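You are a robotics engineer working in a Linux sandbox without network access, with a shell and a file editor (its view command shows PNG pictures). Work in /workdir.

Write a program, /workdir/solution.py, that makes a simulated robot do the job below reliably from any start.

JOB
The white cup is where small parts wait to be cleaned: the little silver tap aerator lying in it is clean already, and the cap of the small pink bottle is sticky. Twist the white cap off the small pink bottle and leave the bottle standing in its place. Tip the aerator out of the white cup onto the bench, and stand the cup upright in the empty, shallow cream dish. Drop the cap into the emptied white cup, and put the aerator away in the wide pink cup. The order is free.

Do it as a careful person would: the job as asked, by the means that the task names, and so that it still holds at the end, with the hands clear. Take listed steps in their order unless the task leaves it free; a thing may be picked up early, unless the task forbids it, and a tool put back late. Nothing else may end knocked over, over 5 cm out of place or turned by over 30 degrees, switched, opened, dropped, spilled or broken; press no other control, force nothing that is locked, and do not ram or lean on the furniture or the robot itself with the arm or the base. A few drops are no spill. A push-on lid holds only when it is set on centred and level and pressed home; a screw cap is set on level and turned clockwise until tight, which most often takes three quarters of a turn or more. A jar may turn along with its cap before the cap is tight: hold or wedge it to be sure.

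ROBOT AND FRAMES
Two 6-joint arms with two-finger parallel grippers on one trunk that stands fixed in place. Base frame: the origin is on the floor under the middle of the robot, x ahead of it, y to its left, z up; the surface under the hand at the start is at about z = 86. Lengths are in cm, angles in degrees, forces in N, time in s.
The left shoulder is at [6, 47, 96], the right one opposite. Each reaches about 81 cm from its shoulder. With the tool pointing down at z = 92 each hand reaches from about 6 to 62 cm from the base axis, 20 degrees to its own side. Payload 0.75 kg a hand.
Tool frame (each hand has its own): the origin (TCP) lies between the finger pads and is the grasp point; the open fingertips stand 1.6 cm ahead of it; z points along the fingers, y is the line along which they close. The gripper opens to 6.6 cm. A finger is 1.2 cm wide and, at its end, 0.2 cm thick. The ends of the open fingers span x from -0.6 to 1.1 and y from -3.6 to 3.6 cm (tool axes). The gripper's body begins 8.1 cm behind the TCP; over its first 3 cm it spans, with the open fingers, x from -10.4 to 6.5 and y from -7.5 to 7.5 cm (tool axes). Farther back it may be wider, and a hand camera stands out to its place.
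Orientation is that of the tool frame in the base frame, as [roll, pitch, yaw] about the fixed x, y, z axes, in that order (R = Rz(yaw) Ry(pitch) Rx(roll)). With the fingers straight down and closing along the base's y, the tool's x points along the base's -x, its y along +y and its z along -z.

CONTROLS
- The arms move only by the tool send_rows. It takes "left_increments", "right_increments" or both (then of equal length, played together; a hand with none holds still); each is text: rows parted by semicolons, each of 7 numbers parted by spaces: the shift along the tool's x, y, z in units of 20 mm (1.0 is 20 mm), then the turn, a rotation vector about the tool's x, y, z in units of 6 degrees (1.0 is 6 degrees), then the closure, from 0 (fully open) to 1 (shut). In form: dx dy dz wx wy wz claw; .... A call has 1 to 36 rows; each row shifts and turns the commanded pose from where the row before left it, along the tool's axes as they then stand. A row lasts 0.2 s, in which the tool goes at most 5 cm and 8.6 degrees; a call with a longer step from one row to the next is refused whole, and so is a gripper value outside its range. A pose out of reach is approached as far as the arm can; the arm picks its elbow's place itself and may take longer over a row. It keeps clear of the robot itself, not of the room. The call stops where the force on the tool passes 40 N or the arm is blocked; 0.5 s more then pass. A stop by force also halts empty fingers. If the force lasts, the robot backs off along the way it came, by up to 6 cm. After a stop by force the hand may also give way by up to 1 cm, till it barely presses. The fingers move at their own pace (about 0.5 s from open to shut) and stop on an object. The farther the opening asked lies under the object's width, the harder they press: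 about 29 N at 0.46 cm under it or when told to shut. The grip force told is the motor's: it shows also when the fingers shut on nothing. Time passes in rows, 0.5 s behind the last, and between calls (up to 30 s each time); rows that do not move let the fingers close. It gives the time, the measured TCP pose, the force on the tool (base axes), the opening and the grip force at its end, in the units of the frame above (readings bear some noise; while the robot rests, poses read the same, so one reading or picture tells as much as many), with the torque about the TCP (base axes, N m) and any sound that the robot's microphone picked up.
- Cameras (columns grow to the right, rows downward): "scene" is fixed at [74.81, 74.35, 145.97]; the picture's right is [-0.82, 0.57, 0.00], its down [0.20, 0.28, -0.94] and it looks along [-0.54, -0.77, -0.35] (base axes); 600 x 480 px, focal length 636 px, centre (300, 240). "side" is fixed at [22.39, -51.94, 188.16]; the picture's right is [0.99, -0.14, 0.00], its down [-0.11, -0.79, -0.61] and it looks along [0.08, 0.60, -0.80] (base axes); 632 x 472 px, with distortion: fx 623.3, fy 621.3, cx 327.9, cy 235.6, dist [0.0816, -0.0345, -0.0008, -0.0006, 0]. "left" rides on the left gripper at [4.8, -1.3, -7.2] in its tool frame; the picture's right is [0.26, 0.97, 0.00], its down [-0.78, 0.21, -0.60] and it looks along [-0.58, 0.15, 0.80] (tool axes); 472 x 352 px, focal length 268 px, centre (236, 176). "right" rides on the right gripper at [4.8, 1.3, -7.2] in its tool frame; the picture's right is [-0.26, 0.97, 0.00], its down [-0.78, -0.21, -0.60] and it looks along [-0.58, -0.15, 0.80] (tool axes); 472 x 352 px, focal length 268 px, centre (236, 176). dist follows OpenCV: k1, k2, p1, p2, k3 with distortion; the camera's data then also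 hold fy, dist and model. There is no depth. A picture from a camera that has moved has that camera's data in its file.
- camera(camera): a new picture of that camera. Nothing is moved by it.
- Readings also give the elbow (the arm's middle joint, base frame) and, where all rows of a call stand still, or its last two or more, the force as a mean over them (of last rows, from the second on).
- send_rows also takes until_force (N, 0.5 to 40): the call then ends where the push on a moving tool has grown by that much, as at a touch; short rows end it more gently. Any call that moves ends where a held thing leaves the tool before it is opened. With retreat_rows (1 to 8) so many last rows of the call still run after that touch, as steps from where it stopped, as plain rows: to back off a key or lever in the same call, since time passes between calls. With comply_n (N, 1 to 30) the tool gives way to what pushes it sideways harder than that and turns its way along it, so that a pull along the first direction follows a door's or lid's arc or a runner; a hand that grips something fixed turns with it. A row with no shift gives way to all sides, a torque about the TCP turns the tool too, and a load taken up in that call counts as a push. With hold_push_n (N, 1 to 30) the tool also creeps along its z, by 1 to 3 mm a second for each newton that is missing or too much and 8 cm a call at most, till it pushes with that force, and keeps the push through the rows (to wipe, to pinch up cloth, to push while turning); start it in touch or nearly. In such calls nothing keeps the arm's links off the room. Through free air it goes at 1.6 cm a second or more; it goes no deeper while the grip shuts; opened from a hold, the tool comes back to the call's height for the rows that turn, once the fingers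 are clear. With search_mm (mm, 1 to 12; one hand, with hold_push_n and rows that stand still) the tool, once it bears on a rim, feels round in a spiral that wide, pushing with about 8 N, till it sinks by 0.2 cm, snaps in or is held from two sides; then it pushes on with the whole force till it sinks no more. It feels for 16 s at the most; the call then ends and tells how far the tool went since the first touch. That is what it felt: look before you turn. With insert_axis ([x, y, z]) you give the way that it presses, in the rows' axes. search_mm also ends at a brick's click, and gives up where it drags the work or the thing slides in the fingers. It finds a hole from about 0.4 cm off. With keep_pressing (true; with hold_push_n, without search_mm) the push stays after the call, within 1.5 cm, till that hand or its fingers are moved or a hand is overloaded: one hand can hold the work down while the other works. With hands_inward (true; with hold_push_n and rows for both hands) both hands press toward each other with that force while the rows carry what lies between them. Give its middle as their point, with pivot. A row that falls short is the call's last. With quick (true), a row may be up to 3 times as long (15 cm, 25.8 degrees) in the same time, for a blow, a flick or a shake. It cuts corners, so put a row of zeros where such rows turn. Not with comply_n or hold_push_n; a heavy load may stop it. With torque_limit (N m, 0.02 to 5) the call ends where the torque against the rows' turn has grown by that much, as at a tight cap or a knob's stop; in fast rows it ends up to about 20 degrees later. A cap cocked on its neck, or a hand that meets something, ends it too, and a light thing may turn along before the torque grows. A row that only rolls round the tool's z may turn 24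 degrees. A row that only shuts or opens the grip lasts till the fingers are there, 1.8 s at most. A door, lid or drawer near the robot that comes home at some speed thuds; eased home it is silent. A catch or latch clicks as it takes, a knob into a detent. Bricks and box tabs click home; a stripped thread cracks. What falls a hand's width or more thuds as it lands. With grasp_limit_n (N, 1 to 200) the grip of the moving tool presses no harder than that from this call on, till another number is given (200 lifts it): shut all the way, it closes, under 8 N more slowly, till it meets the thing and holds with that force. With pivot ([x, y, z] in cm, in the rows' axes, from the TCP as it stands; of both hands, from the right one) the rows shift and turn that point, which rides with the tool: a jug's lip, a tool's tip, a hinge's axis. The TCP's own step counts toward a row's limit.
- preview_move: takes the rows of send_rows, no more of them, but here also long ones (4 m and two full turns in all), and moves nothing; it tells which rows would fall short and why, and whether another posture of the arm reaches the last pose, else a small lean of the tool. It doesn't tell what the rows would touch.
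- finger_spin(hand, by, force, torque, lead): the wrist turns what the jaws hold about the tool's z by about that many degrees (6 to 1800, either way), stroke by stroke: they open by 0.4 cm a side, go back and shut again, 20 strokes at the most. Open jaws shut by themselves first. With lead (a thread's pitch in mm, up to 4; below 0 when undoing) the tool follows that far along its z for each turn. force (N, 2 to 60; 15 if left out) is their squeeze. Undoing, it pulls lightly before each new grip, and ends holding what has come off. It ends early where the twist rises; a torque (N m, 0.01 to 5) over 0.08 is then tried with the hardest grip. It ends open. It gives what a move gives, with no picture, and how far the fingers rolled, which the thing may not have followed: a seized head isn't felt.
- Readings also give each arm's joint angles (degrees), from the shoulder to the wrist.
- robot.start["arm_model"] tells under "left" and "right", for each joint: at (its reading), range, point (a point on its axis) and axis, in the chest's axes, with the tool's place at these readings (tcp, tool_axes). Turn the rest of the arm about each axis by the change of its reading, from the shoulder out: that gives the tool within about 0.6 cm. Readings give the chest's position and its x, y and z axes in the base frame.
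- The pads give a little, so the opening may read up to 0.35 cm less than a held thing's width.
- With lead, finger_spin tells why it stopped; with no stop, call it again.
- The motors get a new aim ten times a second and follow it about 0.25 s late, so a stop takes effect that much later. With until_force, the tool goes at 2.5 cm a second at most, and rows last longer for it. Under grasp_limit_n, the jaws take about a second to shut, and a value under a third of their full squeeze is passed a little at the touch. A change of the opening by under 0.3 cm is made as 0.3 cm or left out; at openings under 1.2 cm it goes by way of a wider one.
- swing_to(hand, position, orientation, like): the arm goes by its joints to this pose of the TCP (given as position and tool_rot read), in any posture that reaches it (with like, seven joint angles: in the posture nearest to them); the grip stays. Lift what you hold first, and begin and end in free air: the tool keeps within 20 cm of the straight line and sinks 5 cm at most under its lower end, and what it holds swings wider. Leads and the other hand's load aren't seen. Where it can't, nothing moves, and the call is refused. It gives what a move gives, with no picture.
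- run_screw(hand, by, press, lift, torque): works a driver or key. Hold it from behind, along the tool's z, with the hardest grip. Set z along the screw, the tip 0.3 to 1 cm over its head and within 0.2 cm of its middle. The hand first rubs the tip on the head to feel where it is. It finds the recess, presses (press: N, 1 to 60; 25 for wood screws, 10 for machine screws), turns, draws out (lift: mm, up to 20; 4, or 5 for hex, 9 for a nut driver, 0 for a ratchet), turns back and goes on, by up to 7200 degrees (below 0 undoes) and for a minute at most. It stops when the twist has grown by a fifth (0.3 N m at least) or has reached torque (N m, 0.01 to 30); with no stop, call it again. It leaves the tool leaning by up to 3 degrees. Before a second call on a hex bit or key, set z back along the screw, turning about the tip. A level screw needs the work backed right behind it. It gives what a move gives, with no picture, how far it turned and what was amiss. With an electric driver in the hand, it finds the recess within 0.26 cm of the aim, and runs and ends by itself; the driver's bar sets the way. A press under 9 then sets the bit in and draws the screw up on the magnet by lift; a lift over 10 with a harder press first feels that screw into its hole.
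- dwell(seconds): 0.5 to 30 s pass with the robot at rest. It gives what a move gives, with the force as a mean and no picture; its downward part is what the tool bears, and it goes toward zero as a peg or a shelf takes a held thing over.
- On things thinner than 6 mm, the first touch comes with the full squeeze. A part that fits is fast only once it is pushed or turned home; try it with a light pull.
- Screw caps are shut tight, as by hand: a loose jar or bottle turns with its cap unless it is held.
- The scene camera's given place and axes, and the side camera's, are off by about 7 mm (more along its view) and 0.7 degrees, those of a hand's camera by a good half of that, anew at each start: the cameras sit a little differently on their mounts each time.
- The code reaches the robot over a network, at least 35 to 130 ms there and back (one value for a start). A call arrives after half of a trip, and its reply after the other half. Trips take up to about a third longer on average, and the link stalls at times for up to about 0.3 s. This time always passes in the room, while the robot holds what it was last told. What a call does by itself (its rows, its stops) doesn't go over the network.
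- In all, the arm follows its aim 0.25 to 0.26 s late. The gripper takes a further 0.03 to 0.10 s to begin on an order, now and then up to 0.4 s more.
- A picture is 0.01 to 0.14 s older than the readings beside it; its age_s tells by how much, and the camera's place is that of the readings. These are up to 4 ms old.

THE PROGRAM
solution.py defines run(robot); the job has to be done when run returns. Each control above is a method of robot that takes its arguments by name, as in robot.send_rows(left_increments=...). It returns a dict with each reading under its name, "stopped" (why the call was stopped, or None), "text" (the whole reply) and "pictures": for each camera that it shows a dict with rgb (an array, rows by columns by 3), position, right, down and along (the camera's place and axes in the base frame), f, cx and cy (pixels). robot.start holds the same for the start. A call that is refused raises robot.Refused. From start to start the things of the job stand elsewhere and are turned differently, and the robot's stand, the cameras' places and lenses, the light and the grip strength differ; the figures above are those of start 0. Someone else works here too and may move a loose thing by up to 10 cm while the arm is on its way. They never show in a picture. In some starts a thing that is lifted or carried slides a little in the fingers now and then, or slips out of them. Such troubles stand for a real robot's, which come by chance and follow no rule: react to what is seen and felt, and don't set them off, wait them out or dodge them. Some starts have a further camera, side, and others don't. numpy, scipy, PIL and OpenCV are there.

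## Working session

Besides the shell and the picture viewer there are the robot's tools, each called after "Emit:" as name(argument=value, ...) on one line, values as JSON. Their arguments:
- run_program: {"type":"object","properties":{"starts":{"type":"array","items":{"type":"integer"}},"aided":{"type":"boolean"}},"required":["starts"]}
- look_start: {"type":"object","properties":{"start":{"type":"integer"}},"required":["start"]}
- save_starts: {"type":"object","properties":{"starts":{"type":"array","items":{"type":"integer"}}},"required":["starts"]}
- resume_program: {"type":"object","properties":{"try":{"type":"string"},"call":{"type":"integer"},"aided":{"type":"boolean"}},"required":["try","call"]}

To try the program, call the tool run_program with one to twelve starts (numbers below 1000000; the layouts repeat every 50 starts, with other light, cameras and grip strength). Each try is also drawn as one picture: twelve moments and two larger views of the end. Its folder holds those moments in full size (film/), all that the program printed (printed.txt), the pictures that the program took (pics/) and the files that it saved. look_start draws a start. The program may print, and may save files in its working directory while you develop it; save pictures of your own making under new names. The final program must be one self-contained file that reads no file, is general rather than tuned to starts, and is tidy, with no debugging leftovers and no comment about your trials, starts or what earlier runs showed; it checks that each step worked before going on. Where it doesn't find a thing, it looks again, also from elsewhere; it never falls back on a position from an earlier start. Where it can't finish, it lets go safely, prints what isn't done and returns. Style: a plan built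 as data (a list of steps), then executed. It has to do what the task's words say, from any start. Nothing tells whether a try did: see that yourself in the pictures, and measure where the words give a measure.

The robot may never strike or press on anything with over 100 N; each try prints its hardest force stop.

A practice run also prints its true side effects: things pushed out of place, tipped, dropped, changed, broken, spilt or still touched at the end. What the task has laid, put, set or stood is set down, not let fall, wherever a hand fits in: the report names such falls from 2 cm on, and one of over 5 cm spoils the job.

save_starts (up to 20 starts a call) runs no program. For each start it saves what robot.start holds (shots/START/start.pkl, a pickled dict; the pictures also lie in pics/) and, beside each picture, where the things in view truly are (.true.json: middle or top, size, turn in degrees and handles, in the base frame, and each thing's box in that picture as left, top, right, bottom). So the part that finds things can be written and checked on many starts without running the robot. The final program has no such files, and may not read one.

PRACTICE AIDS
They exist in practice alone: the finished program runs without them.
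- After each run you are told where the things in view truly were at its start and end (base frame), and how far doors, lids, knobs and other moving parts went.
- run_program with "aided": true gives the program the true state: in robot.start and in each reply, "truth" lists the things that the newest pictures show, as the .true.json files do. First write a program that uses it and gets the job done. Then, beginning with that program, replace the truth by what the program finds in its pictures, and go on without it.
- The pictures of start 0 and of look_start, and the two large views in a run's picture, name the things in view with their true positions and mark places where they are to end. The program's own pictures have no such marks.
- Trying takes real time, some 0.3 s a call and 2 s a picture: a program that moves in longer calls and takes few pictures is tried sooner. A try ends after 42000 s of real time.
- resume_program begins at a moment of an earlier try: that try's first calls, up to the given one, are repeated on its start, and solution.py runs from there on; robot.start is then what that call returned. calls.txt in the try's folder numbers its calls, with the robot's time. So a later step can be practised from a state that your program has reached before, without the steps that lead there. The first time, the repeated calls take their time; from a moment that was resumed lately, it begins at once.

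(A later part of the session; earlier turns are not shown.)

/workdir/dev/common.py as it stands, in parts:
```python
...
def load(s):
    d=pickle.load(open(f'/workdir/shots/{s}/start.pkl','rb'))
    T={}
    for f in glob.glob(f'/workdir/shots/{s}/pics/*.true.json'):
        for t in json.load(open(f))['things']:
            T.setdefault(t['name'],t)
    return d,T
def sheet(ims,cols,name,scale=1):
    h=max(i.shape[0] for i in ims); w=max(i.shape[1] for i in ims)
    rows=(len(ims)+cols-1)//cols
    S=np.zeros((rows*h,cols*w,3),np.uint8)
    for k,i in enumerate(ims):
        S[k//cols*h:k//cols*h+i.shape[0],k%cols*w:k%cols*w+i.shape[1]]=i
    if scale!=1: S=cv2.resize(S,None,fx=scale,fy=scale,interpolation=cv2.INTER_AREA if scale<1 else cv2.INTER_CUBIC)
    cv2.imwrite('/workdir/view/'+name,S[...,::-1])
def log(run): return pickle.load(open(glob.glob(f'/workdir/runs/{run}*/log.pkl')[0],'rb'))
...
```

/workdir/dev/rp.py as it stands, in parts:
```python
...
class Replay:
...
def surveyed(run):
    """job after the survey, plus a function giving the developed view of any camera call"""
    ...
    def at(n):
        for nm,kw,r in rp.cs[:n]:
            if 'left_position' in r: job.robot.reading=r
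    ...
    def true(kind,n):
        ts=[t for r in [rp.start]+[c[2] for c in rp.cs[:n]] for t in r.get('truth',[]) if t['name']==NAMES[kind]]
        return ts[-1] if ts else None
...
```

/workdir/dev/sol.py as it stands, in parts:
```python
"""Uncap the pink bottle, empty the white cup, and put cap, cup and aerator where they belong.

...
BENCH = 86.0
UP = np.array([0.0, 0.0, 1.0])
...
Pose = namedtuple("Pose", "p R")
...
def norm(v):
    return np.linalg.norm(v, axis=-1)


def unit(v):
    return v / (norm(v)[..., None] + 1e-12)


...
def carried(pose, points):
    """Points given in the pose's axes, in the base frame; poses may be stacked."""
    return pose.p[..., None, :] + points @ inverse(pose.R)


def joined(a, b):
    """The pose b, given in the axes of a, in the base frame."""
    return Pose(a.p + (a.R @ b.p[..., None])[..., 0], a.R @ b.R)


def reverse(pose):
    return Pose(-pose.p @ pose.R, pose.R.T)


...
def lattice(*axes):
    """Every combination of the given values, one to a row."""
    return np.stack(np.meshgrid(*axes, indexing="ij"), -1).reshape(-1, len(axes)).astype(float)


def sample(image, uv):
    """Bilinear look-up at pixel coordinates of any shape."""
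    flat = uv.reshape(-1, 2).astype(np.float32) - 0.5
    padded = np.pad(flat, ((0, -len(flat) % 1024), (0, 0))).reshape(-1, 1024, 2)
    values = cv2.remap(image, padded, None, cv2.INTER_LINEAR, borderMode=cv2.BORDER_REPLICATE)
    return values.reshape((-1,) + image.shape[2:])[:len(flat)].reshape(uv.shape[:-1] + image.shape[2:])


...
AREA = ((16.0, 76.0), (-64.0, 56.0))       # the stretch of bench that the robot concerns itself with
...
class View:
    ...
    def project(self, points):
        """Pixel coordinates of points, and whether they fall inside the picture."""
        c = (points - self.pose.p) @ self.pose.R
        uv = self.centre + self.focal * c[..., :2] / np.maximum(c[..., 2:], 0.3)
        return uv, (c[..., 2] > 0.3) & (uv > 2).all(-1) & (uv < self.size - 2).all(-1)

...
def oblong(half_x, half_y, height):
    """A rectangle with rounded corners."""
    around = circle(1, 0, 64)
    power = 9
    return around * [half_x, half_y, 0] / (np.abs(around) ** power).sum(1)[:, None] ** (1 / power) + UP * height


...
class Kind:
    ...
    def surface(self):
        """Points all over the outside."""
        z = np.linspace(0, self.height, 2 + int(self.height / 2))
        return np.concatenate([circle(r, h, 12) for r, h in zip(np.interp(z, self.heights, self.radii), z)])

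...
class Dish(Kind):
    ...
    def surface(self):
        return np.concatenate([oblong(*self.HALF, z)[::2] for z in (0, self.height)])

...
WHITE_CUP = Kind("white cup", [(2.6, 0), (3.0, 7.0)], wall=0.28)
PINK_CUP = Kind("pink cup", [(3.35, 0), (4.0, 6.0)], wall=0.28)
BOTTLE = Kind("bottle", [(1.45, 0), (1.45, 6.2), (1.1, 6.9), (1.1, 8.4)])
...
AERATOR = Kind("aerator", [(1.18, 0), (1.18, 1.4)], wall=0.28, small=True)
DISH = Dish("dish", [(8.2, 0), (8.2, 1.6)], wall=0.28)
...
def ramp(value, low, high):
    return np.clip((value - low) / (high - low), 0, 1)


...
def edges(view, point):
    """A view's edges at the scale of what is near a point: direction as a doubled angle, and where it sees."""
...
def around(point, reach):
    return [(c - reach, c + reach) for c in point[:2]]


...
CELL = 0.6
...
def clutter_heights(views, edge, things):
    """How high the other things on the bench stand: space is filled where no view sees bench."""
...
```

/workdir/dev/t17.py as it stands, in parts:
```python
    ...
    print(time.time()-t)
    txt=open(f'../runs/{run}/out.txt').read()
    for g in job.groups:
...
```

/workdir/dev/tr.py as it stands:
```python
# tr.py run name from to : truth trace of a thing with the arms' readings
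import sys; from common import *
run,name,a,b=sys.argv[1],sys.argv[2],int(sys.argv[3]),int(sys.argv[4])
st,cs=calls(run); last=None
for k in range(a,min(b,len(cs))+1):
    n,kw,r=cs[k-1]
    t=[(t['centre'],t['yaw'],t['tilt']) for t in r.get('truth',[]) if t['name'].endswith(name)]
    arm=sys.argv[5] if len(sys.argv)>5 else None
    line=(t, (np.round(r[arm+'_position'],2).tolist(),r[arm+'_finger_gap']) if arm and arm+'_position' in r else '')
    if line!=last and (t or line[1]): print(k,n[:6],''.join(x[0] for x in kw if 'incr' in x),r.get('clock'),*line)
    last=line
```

View /workdir/view/a.png

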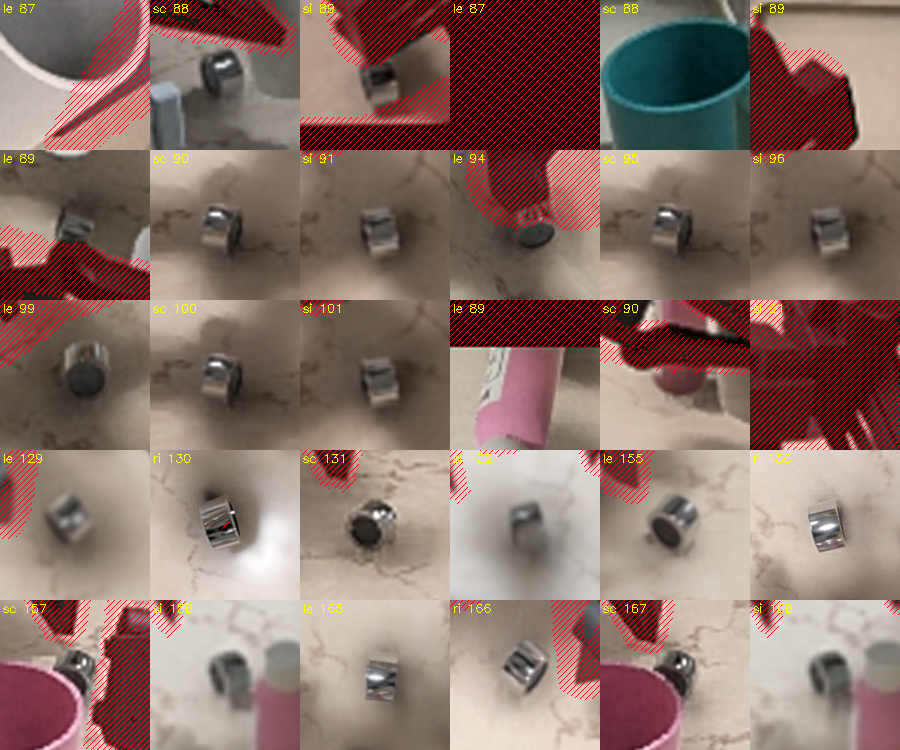

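```bash
cd /workdir/dev; cat > mk.py <<'EOF'
# cache of (bench, views, truth) cases for the small-thing detector
from rp import *
import copy
def cases(run):
    job,view=surveyed(run); txt=open(f'../runs/{run}/out.txt').read(); out=[]
    heights=sol.clutter_heights(job.scout.eyes.survey,job.scout.eyes.edge,job.things)
    for g in job.groups:
        line=[l for l in txt.split('\n') if l.startswith('[%d]   locate aerator'%g[-1])]
        if not line: continue
        things={k.name:p for k,p in job.things.items()}
        stood=any(int(l[1:l.index(']')])<g[-1] for l in txt.split('\n') if 'let go white' in l)
        R=job.right
        if stood: things['white cup']=Pose(np.array(job.true(WHITE_CUP,g[-1])['centre'][:2]+[86.4]),np.eye(3)); R.held=None
        else:
            del things['white cup']; job.at(g[-1]); c=np.array(job.true(WHITE_CUP,g[-1])['centre'])
            R.held=WHITE_CUP; R.grip=joined(reverse(R.pose),Pose(c-3.5*UP,np.eye(3)))
        out.append((run,g[-1],[view(n) for n in g],things,job.true(AERATOR,g[-1])))
    for v in job.scout.eyes.survey+[v for c in out for v in c[2]]: v.arm=v.arm and v.arm.name; v.marks=None
    pickle.dump((heights,job.scout.eyes.edge,job.scout.eyes.survey,{k.name:p for k,p in job.things.items()},out),open(f'/tmp/case_{run}.pkl','wb'))
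for r in sys.argv[1:]: cases(r)
EOF
(python3 mk.py 009_start0 009_start3 009_start4 & python3 mk.py 010_start0 010_start51 010_start54; wait); ls -la /tmp/case_*
cat > t19.py <<'EOF'
from off import *
import glob,time
KINDS={k.name:k for k in (WHITE_CUP,PINK_CUP,BOTTLE,DISH)}
def bare(view,heights,things):
    mask=view.free.copy()
    for kind,pose in things.items():
        pts=carried(pose,kind.surface())
        if ((pts-view.pose.p)@view.pose.R[:,2]).min()>1:
            if kind is DISH:
                uv=view.project(carried(pose,np.stack([oblong(7,5,0),oblong(7,5,1.6),oblong(6.6,4.6,1.6),oblong(6.6,4.6,0.4)],1)))[0].astype(np.int32)
                for a,b in zip(uv,np.roll(uv,1,0)): cv2.fillConvexPoly(mask,cv2.convexHull(np.vstack([a,b])),0)
            else: cv2.fillConvexPoly(mask,cv2.convexHull(view.project(pts)[0].astype(np.int32)),0)
    cells=np.argwhere(heights>0); foot=np.c_[cells*CELL+[AREA[0][0],AREA[1][0]],np.full(len(cells),BENCH)]; top=foot+heights[heights>0][:,None]*UP
    depth=np.minimum(*[(p-view.pose.p)@view.pose.R[:,2] for p in (foot,top)])
    for a,b,d in zip(view.project(foot)[0].astype(int),view.project(top)[0].astype(int),depth):
        if d>3: cv2.line(mask,tuple(a.tolist()),tuple(b.tolist()),0,int(1+CELL*view.focal/d))
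    return cv2.erode(mask,np.ones((3,3)))
P=dict(l0=.06,l1=.3,t=3,ring=1.0)
def standing_out(view,level):
    if level not in view.edges:
        scale=5/1.3**level
        def small(im): return cv2.resize(im,None,fx=scale,fy=scale,interpolation=cv2.INTER_AREA if scale<1 else cv2.INTER_LINEAR)
        rgb=small(view.rgb); free=(small(view.bare)>200).astype(np.float32)
        dev=np.log(cv2.GaussianBlur(rgb.astype(np.float32),(0,0),.6)+8)-np.log(cv2.medianBlur(rgb,23)+np.float32(8))
        odd=ramp(np.abs(dev[...,1])+P['t']*np.abs(dev[...,2]-dev[...,0]).clip(0,.08),P['l0'],P['l1'])*free
        r=np.hypot(*np.mgrid[-11:12,-11:12])
        def mean(zone):
            k=(zone/zone.sum()).astype(np.float32); n=cv2.filter2D(free,-1,k,borderType=cv2.BORDER_CONSTANT)
            return cv2.filter2D(odd,-1,k,borderType=cv2.BORDER_CONSTANT)/(n+.02),n
        (inner,a),(outer,b)=mean(r<4.8),mean((r>7.5)&(r<11))
        w=ramp(a,.5,.9)*ramp(b,.25,.6)
        view.edges[level]=scale,np.dstack([(inner-P['ring']*outer)*w,w]).astype(np.float32)
    return view.edges[level]
def blobs(views,ground,prior=.7):
    total=np.zeros(ground.shape[:-1]+(2,))
    for view in views:
        uv,inside=view.project(ground+UP); inside&=unit(view.pose.p-ground)[...,2]>.2
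        level=np.round(np.log(1.15*view.focal/norm(ground-view.pose.p))/np.log(1.3))
        for k in np.unique(level[inside]):
            here=inside&(level==k); scale,im=standing_out(view,int(k)+100-100); total[here]+=sample(im,uv[here]*scale)
    return total[...,0]/(total[...,1]+prior),total[...,1]
if __name__=='__main__':
  for f in sorted(glob.glob('/tmp/case_*.pkl')):
    heights,edge,survey,th0,cs=pickle.load(open(f,'rb'))
    xs,ys=(np.arange(a,b,.25) for a,b in AREA); G=lattice(xs,ys,[BENCH]).reshape(len(xs),len(ys),3); t=time.time()
    for v in survey: v.edges={}; v.bare=bare(v,heights,{KINDS[k]:p for k,p in th0.items()})
    S0=blobs(survey,G)[0]; print(f,'survey max %.2f at'%S0.max(),G.reshape(-1,3)[S0.argmax()],round(time.time()-t,1))
    for run,n,views,th,T in cs:
        for v in views: v.edges={}; v.bare=bare(v,heights,{KINDS[k]:p for k,p in th.items()})
        S,N=blobs(views,G); S=S-S0.clip(0,1); S[G[...,0]<edge]=0; d=norm((G-T['centre'])[...,:2]); a=np.where(d<1.2,S,-1); b=np.where((d>2.5)&(d<22),S,-1); i,j=a.argmax(),b.argmax()
        print('  ',n,T['tilt'],'true %.2f n %.1f err %.2f'%(a.max(),N.flat[i],d.flat[i]),'| false %.2f n %.1f'%(b.max(),N.flat[j]),G.reshape(-1,3)[j,:2])
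EOF
python3 t19.py
```

```text
-rw-r--r-- 1 agent agent 100685491 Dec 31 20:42 /tmp/case_009_start0.pkl
-rw-r--r-- 1 agent agent 106652657 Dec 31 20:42 /tmp/case_009_start3.pkl
-rw-r--r-- 1 agent agent 106652657 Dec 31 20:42 /tmp/case_009_start4.pkl
-rw-r--r-- 1 agent agent  77091603 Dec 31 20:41 /tmp/case_010_start0.pkl
-rw-r--r-- 1 agent agent 106652658 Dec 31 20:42 /tmp/case_010_start51.pkl
-rw-r--r-- 1 agent agent 100002979 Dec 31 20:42 /tmp/case_010_start54.pkl
/tmp/case_009_start0.pkl survey max 0.51 at [37.5 -1.5 86. ] 3.2
   89 90 true 0.21 n 0.6 err 1.00 | false 0.28 n 1.0 [ 44. -28.]
   118 90 true 0.56 n 3.0 err 0.11 | false 0.27 n 2.4 [ 37.25 -31.5 ]
   138 90 true 0.38 n 2.3 err 0.52 | false 0.38 n 1.8 [33.5  -1.75]
   145 90 true 0.40 n 2.0 err 0.27 | false 0.36 n 1.0 [29.5  -6.75]
/tmp/case_009_start3.pkl survey max 0.57 at [ 32.75 -29.25  86.  ] 3.1
   88 180 true 0.61 n 1.5 err 0.85 | false 0.49 n 2.0 [ 43.5 -26. ]
   118 180 true 0.61 n 3.0 err 0.11 | false 0.25 n 0.8 [ 55.   -18.25]
   137 180 true 0.42 n 4.0 err 0.21 | false 0.39 n 1.0 [ 35.5  -18.25]
   149 180 true 0.61 n 3.0 err 0.21 | false 0.38 n 1.0 [47.25 -8.25]
/tmp/case_009_start4.pkl survey max 0.58 at [42.5 -1.5 86. ] 3.1
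   89 90 true 0.30 n 0.9 err 1.15 | false 0.51 n 1.0 [45.75 -5.  ]
   121 90 true 0.40 n 3.2 err 0.69 | false 0.47 n 3.0 [ 52.25 -16.5 ]
   144 90 true 0.37 n 3.0 err 0.65 | false 0.41 n 3.0 [33.5  -2.25]
   153 90 true 0.44 n 3.0 err 0.45 | false 0.31 n 2.0 [33.75 -3.25]
/tmp/case_010_start0.pkl survey max 0.51 at [37.5 -1.5 86. ] 2.9
   89 90 true 0.14 n 0.3 err 0.47 | false 0.49 n 1.2 [ 38. -10.]
/tmp/case_010_start51.pkl survey max 0.53 at [56.25 28.75 86.  ] 3.0
   91 90 true 0.62 n 2.0 err 0.30 | false 0.46 n 1.0 [ 48.5 -30. ]
   132 90 true 0.49 n 4.0 err 0.74 | false 0.35 n 1.1 [ 32.25 -40.  ]
   158 90 true 0.61 n 3.0 err 0.21 | false 0.36 n 1.0 [28.5 20. ]
   168 90 true 0.60 n 3.0 err 0.36 | false 0.24 n 0.8 [36.5 -3. ]
/tmp/case_010_start54.pkl survey max 0.60 at [42.5 -2.  86. ] 3.0
   91 90 true 0.42 n 3.0 err 0.18 | false 0.40 n 2.8 [ 52.   -10.25]
   96 90 true 0.42 n 2.0 err 0.18 | false 0.40 n 1.9 [42. -6.]
   101 90 true 0.42 n 3.0 err 0.21 | false 0.45 n 1.0 [46.75 -7.75]
   129 90 true 0.40 n 2.0 err 0.41 | false 0.39 n 0.8 [47.25 -8.  ]
```

```bash
cd /workdir/dev; cat > t20.py <<'EOF'
from t19 import *
def crop(v,p,half=4.0,S=100):
    uv,ok=v.project(np.array(p,float)); r=half*v.focal/norm(p-v.pose.p)
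    M=np.array([[S/2/r,0,S/2-(uv[0]-.5)*S/2/r],[0,S/2/r,S/2-(uv[1]-.5)*S/2/r]])
    im=cv2.warpAffine(v.rgb,M,(S,S),flags=cv2.INTER_CUBIC); fr=cv2.warpAffine(v.bare,M,(S,S))
    im[(fr<128)&((np.indices(fr.shape).sum(0)%8)==0)]=(255,0,0); return im
ims=[]
for run,n,p in [('009_start3',88,(43.5,-26)),('009_start4',121,(52.25,-16.5)),('009_start4',144,(33.5,-2.25)),('010_start0',89,(38,-10)),('010_start51',91,(48.5,-30)),('010_start54',91,(52,-10.25)),('010_start54',96,(42,-6))]:
    heights,edge,survey,th0,cs=pickle.load(open(f'/tmp/case_{run}.pkl','rb'))
    _,_,views,th,T=[c for c in cs if c[1]==n][0]
    for v in views: v.bare=bare(v,heights,{KINDS[k]:q for k,q in th.items()})
    for q in (np.array(T['centre']),np.array([*p,87])):
        ims+=[crop(v,q) for v in views[:4]]+[np.zeros((100,100,3),np.uint8)]*(4-len(views[:4]))
sheet(ims,8,'a.png')
EOF
python3 t20.py
```

```text
(no output)
```

View /workdir/view/a.png

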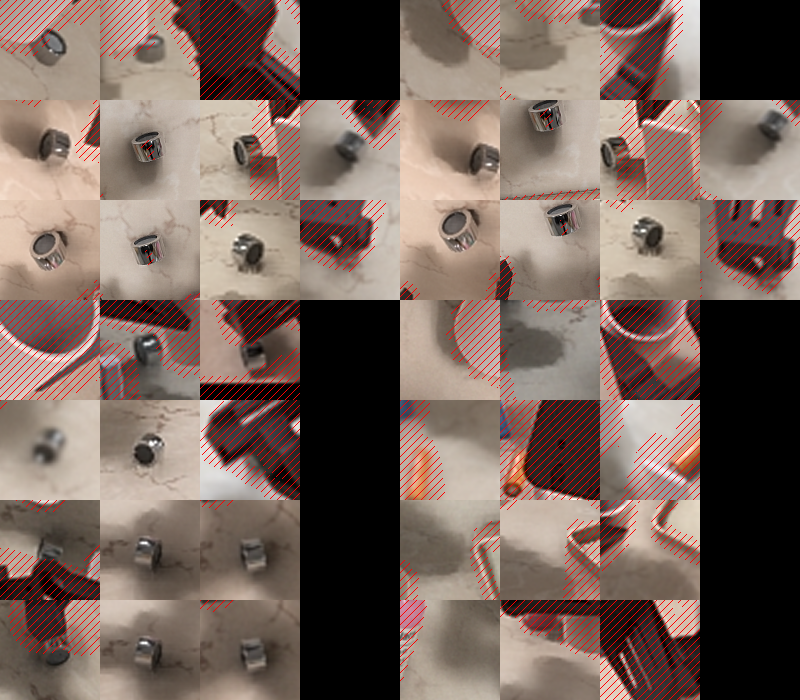

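```bash
cd /workdir/dev; cat > t21.py <<'EOF'
import t19
from t19 import *
def make(s2,lo,hi,tint,ring,useDev):
    def so(view,level):
        if level not in view.edges:
            scale=5/1.3**level
            def small(im): return cv2.resize(im,None,fx=scale,fy=scale,interpolation=cv2.INTER_AREA if scale<1 else cv2.INTER_LINEAR)
            rgb=small(view.rgb); free=(small(view.bare)>200).astype(np.float32)
            L=np.log(cv2.GaussianBlur(rgb.astype(np.float32),(0,0),.5)+8)
            dog=L[...,1]-cv2.GaussianBlur(L[...,1]*free,(0,0),s2)/(cv2.GaussianBlur(free,(0,0),s2)+1e-4)
            dev=L-np.log(cv2.medianBlur(rgb,23)+np.float32(8))
            odd=ramp(np.abs(dog)+tint*(dev[...,2]-dev[...,0]).clip(0,.12),lo,hi)*free
            if useDev: odd=np.sqrt(odd*ramp(np.abs(dev[...,1])+tint*(dev[...,2]-dev[...,0]).clip(0,.12),.05,.3))
            r=np.hypot(*np.mgrid[-11:12,-11:12])
            def mean(zone):
                k=(zone/zone.sum()).astype(np.float32); n=cv2.filter2D(free,-1,k,borderType=cv2.BORDER_CONSTANT)
                return cv2.filter2D(odd,-1,k,borderType=cv2.BORDER_CONSTANT)/(n+.02),n
            (inner,a),(outer,b)=mean(r<5.2),mean((r>8)&(r<11))
            w=ramp(a,.4,.8)*ramp(b,.15,.5)
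            view.edges[level]=scale,np.dstack([(inner-ring*outer)*w,w]).astype(np.float32)
        return view.edges[level]
    return so
data=[pickle.load(open(f,'rb')) for f in sorted(glob.glob('/tmp/case_*.pkl'))]
for heights,edge,survey,th0,cs in data:
    del survey[:]
    for run,n,views,th,T in cs:
        for v in views: v.bare=bare(v,heights,{KINDS[k]:p for k,p in th.items()})
for par in eval(sys.argv[1]):
    t19.standing_out=make(*par); tr=[]; fa=[]; er=[]
    for heights,edge,survey,th0,cs in data:
        for run,n,views,th,T in cs:
            for v in views: v.edges={}
            xs,ys=(np.arange(a,b,.25) for a,b in around(T['centre'],20)); G=lattice(xs,ys,[BENCH]).reshape(len(xs),len(ys),3)
            S,N=blobs(views,G); S[G[...,0]<edge]=0; d=norm((G-T['centre'])[...,:2]); a=np.where(d<1.2,S,-1); b=np.where(d>3,S,-1)
            tr.append(a.max()); fa.append(b.max()); er.append(d.flat[a.argmax()])
    print(par,'true',np.sort(tr)[[0,1,2,3,4,10]],'false',np.sort(fa)[::-1][[0,1,2,3,10]],'wins',(np.array(tr)>fa).sum(),len(tr),'err',np.percentile(er,[50,90]))
print(np.array(tr)); print(np.array(fa))
EOF
python3 t21.py "[(2,.04,.16,0,1,0),(2,.04,.16,1,1,0),(1.3,.025,.1,.7,1,0),(2,.06,.2,1,1,0),(2,.06,.16,1,1.5,0),(3,.08,.25,1.5,1,0),(2,.05,.16,1,1,1),(1.3,.04,.12,1,1,0)]"
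```

```text
(2, 0.04, 0.16, 0, 1, 0) true [0.13 0.24 0.32 0.34 0.35 0.39] false [0.31 0.29 0.26 0.26 0.18] wins 20 21 err [0.35 0.56]
(2, 0.04, 0.16, 1, 1, 0) true [0.15 0.36 0.39 0.42 0.44 0.52] false [0.37 0.34 0.34 0.33 0.22] wins 21 21 err [0.25 0.56]
(1.3, 0.025, 0.1, 0.7, 1, 0) true [0.19 0.38 0.42 0.44 0.48 0.56] false [0.37 0.34 0.32 0.3  0.24] wins 21 21 err [0.25 0.79]
(2, 0.06, 0.2, 1, 1, 0) true [0.12 0.33 0.37 0.39 0.43 0.49] false [0.31 0.31 0.27 0.27 0.16] wins 20 21 err [0.25 0.75]
(2, 0.06, 0.16, 1, 1.5, 0) true [0.12 0.35 0.38 0.39 0.41 0.5 ] false [0.34 0.32 0.32 0.31 0.19] wins 21 21 err [0.35 0.56]
(3, 0.08, 0.25, 1.5, 1, 0) true [0.13 0.33 0.38 0.39 0.41 0.49] false [0.36 0.32 0.32 0.32 0.22] wins 20 21 err [0.25 0.56]
(2, 0.05, 0.16, 1, 1, 1) true [0.14 0.35 0.39 0.43 0.47 0.53] false [0.39 0.32 0.32 0.31 0.24] wins 21 21 err [0.25 0.56]
(1.3, 0.04, 0.12, 1, 1, 0) true [0.17 0.38 0.43 0.43 0.49 0.56] false [0.4  0.4  0.36 0.28 0.22] wins 21 21 err [0.25 0.75]
[0.17 0.59 0.56 0.55 0.38 0.57 0.67 0.67 0.43 0.49 0.54 0.61 0.43 0.5  0.5  0.56 0.58 0.63 0.62 0.64 0.61]
[0.12 0.09 0.4  0.28 0.16 0.14 0.36 0.26 0.22 0.16 0.26 0.26 0.2  0.4  0.22 0.26 0.16 0.26 0.1  0.19 0.19]
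```

```bash
cd /workdir/dev; python3 - <<'EOF'
from t18 import *
job,view=surveyed('010_start51')
ims=[crop(view(n),np.array(job.true(k,n)['centre'])-[0,0,2],5.5,220) for n,k in ((118,WHITE_CUP),(306,WHITE_CUP),(122,PINK_CUP),(203,PINK_CUP))]
ims+=[crop(view(n),np.array(job.true(BOTTLE,n)['centre'])+[0,0,2],5.5,220) for n in (227,272,308,309)]
print(job.groups[-12:])
sheet(ims,4,'a.png')
EOF
python3 tr.py 010_start51 bottle 217 280 left | cut -c1-150 | head -40
```

```text
[[203], [215, 216, 217], [227, 228, 229], [237], [246], [254], [263], [272], [287, 288, 289, 290], [299, 300, 301, 302], [306], [308, 309, 310]]
217 camera  None [([35.0, -5.0, 90.0], -90.0, 0)] 
218 send_r l 385.5 [([35.0, -5.0, 90.0], -90.0, 0)] ([35.02, -3.94, 90.98], 6.6)
219 send_r l 386.4 [([35.0, -5.0, 90.0], -90.0, 0)] ([35.08, -4.06, 90.93], 6.6)
220 send_r l 387.2 [([35.0, -5.0, 90.0], -90.0, 0)] ([35.12, -4.04, 90.93], 6.6)
221 send_r l 389.1 [([34.9, -5.1, 90.0], -90.0, 0)] ([35.12, -4.05, 90.97], 2.74)
222 send_r r 397.3 [([34.9, -5.1, 90.1], -90.0, 0)] ([35.14, -4.05, 91.02], 2.74)
223 send_r r 398.2 [([34.9, -5.1, 90.1], -90.0, 0)] ([35.14, -4.05, 91.03], 2.74)
225 send_r r 400.1 [([34.9, -5.1, 90.1], -90.0, 0)] ([35.14, -4.05, 91.04], 2.74)
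226 dwell  401.2 [([34.9, -5.1, 90.1], -90.0, 0)] ([35.14, -4.05, 91.05], 2.74)
227 camera  None [([34.9, -5.1, 90.1], -90.0, 0)] 
230 send_r r 404.2 [([34.9, -5.1, 90.1], -90.0, 0)] ([35.13, -4.06, 91.1], 2.74)
231 send_r r 405.9 [([34.9, -5.1, 90.2], -90.0, 0)] ([35.13, -4.06, 91.11], 2.74)
232 send_r r 406.7 [([34.9, -5.1, 90.2], -90.0, 0)] ([35.13, -4.06, 91.12], 2.74)
233 send_r r 407.6 [([34.9, -5.1, 90.2], -90.0, 0)] ([35.13, -4.06, 91.13], 2.74)
234 send_r r 408.9 [([34.9, -5.1, 90.2], -90.0, 0)] ([35.12, -4.07, 91.13], 2.74)
235 send_r r 413.2 [([34.8, -5.2, 90.2], -90.0, 0)] ([35.04, -4.09, 91.12], 2.74)
236 send_r r 414.3 [([34.8, -5.3, 90.5], -90.0, 1)] ([35.04, -4.16, 91.48], 2.74)
237 camera  None [([34.8, -5.3, 90.5], -90.0, 1)] 
238 send_r r 415.5 [([34.9, -5.1, 90.2], -90.0, 0)] ([35.11, -4.01, 91.16], 2.74)
239 send_r r 416.5 [([34.9, -5.2, 90.2], -90.0, 0)] ([35.09, -4.06, 91.2], 2.74)
240 send_r r 420.2 [([34.9, -5.2, 90.3], -90.0, 0)] ([35.11, -4.07, 91.24], 2.74)
241 send_r r 421.1 [([34.9, -5.2, 90.3], -90.0, 0)] ([35.11, -4.07, 91.25], 2.74)
243 send_r r 423.4 [([34.8, -5.2, 90.2], -90.0, 0)] ([35.06, -4.09, 91.21], 2.74)
244 send_r r 427.6 [([34.8, -5.2, 90.2], -90.0, 0)] ([34.96, -4.15, 91.19], 2.74)
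245 send_r r 428.7 [([34.8, -5.3, 90.4], -90.0, 1)] ([34.97, -4.22, 91.42], 2.74)
246 camera  None [([34.8, -5.3, 90.4], -90.0, 1)] 
247 send_r r 429.9 [([34.8, -5.2, 90.2], -90.0, 1)] ([35.04, -4.06, 91.22], 2.74)
248 send_r r 431.0 [([34.8, -5.2, 90.3], -90.0, 1)] ([35.03, -4.09, 91.24], 2.74)
249 send_r r 434.6 [([34.9, -5.2, 90.3], -90.0, 1)] ([35.05, -4.09, 91.27], 2.74)
250 send_r r 435.5 [([34.9, -5.2, 90.3], -90.0, 1)] ([35.06, -4.09, 91.27], 2.74)
251 send_r r 436.9 [([34.8, -5.2, 90.3], -90.0, 1)] ([35.04, -4.1, 91.27], 2.74)
252 send_r r 441.2 [([34.8, -5.2, 90.2], -90.0, 1)] ([34.99, -4.13, 91.21], 2.74)
253 send_r r 442.2 [([34.8, -5.3, 90.5], -91.0, 1)] ([34.99, -4.19, 91.43], 2.74)
254 camera  None [([34.8, -5.3, 90.5], -91.0, 1)] 
255 send_r r 443.5 [([34.8, -5.2, 90.3], -90.0, 1)] ([35.05, -4.08, 91.26], 2.74)
256 send_r r 444.9 [([34.8, -5.2, 90.3], -90.0, 1)] ([35.06, -4.08, 91.26], 2.74)
257 send_r r 448.6 [([34.9, -5.2, 90.3], -90.0, 1)] ([35.07, -4.08, 91.28], 2.74)
258 send_r r 449.4 [([34.9, -5.2, 90.3], -90.0, 1)] ([35.08, -4.08, 91.29], 2.74)
260 send_r r 451.7 [([34.9, -5.2, 90.3], -90.0, 1)] ([35.08, -4.08, 91.3], 2.74)
261 send_r r 456.0 [([35.0, -5.1, 90.3], -90.0, 1)] ([35.19, -4.03, 91.28], 2.74)
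```

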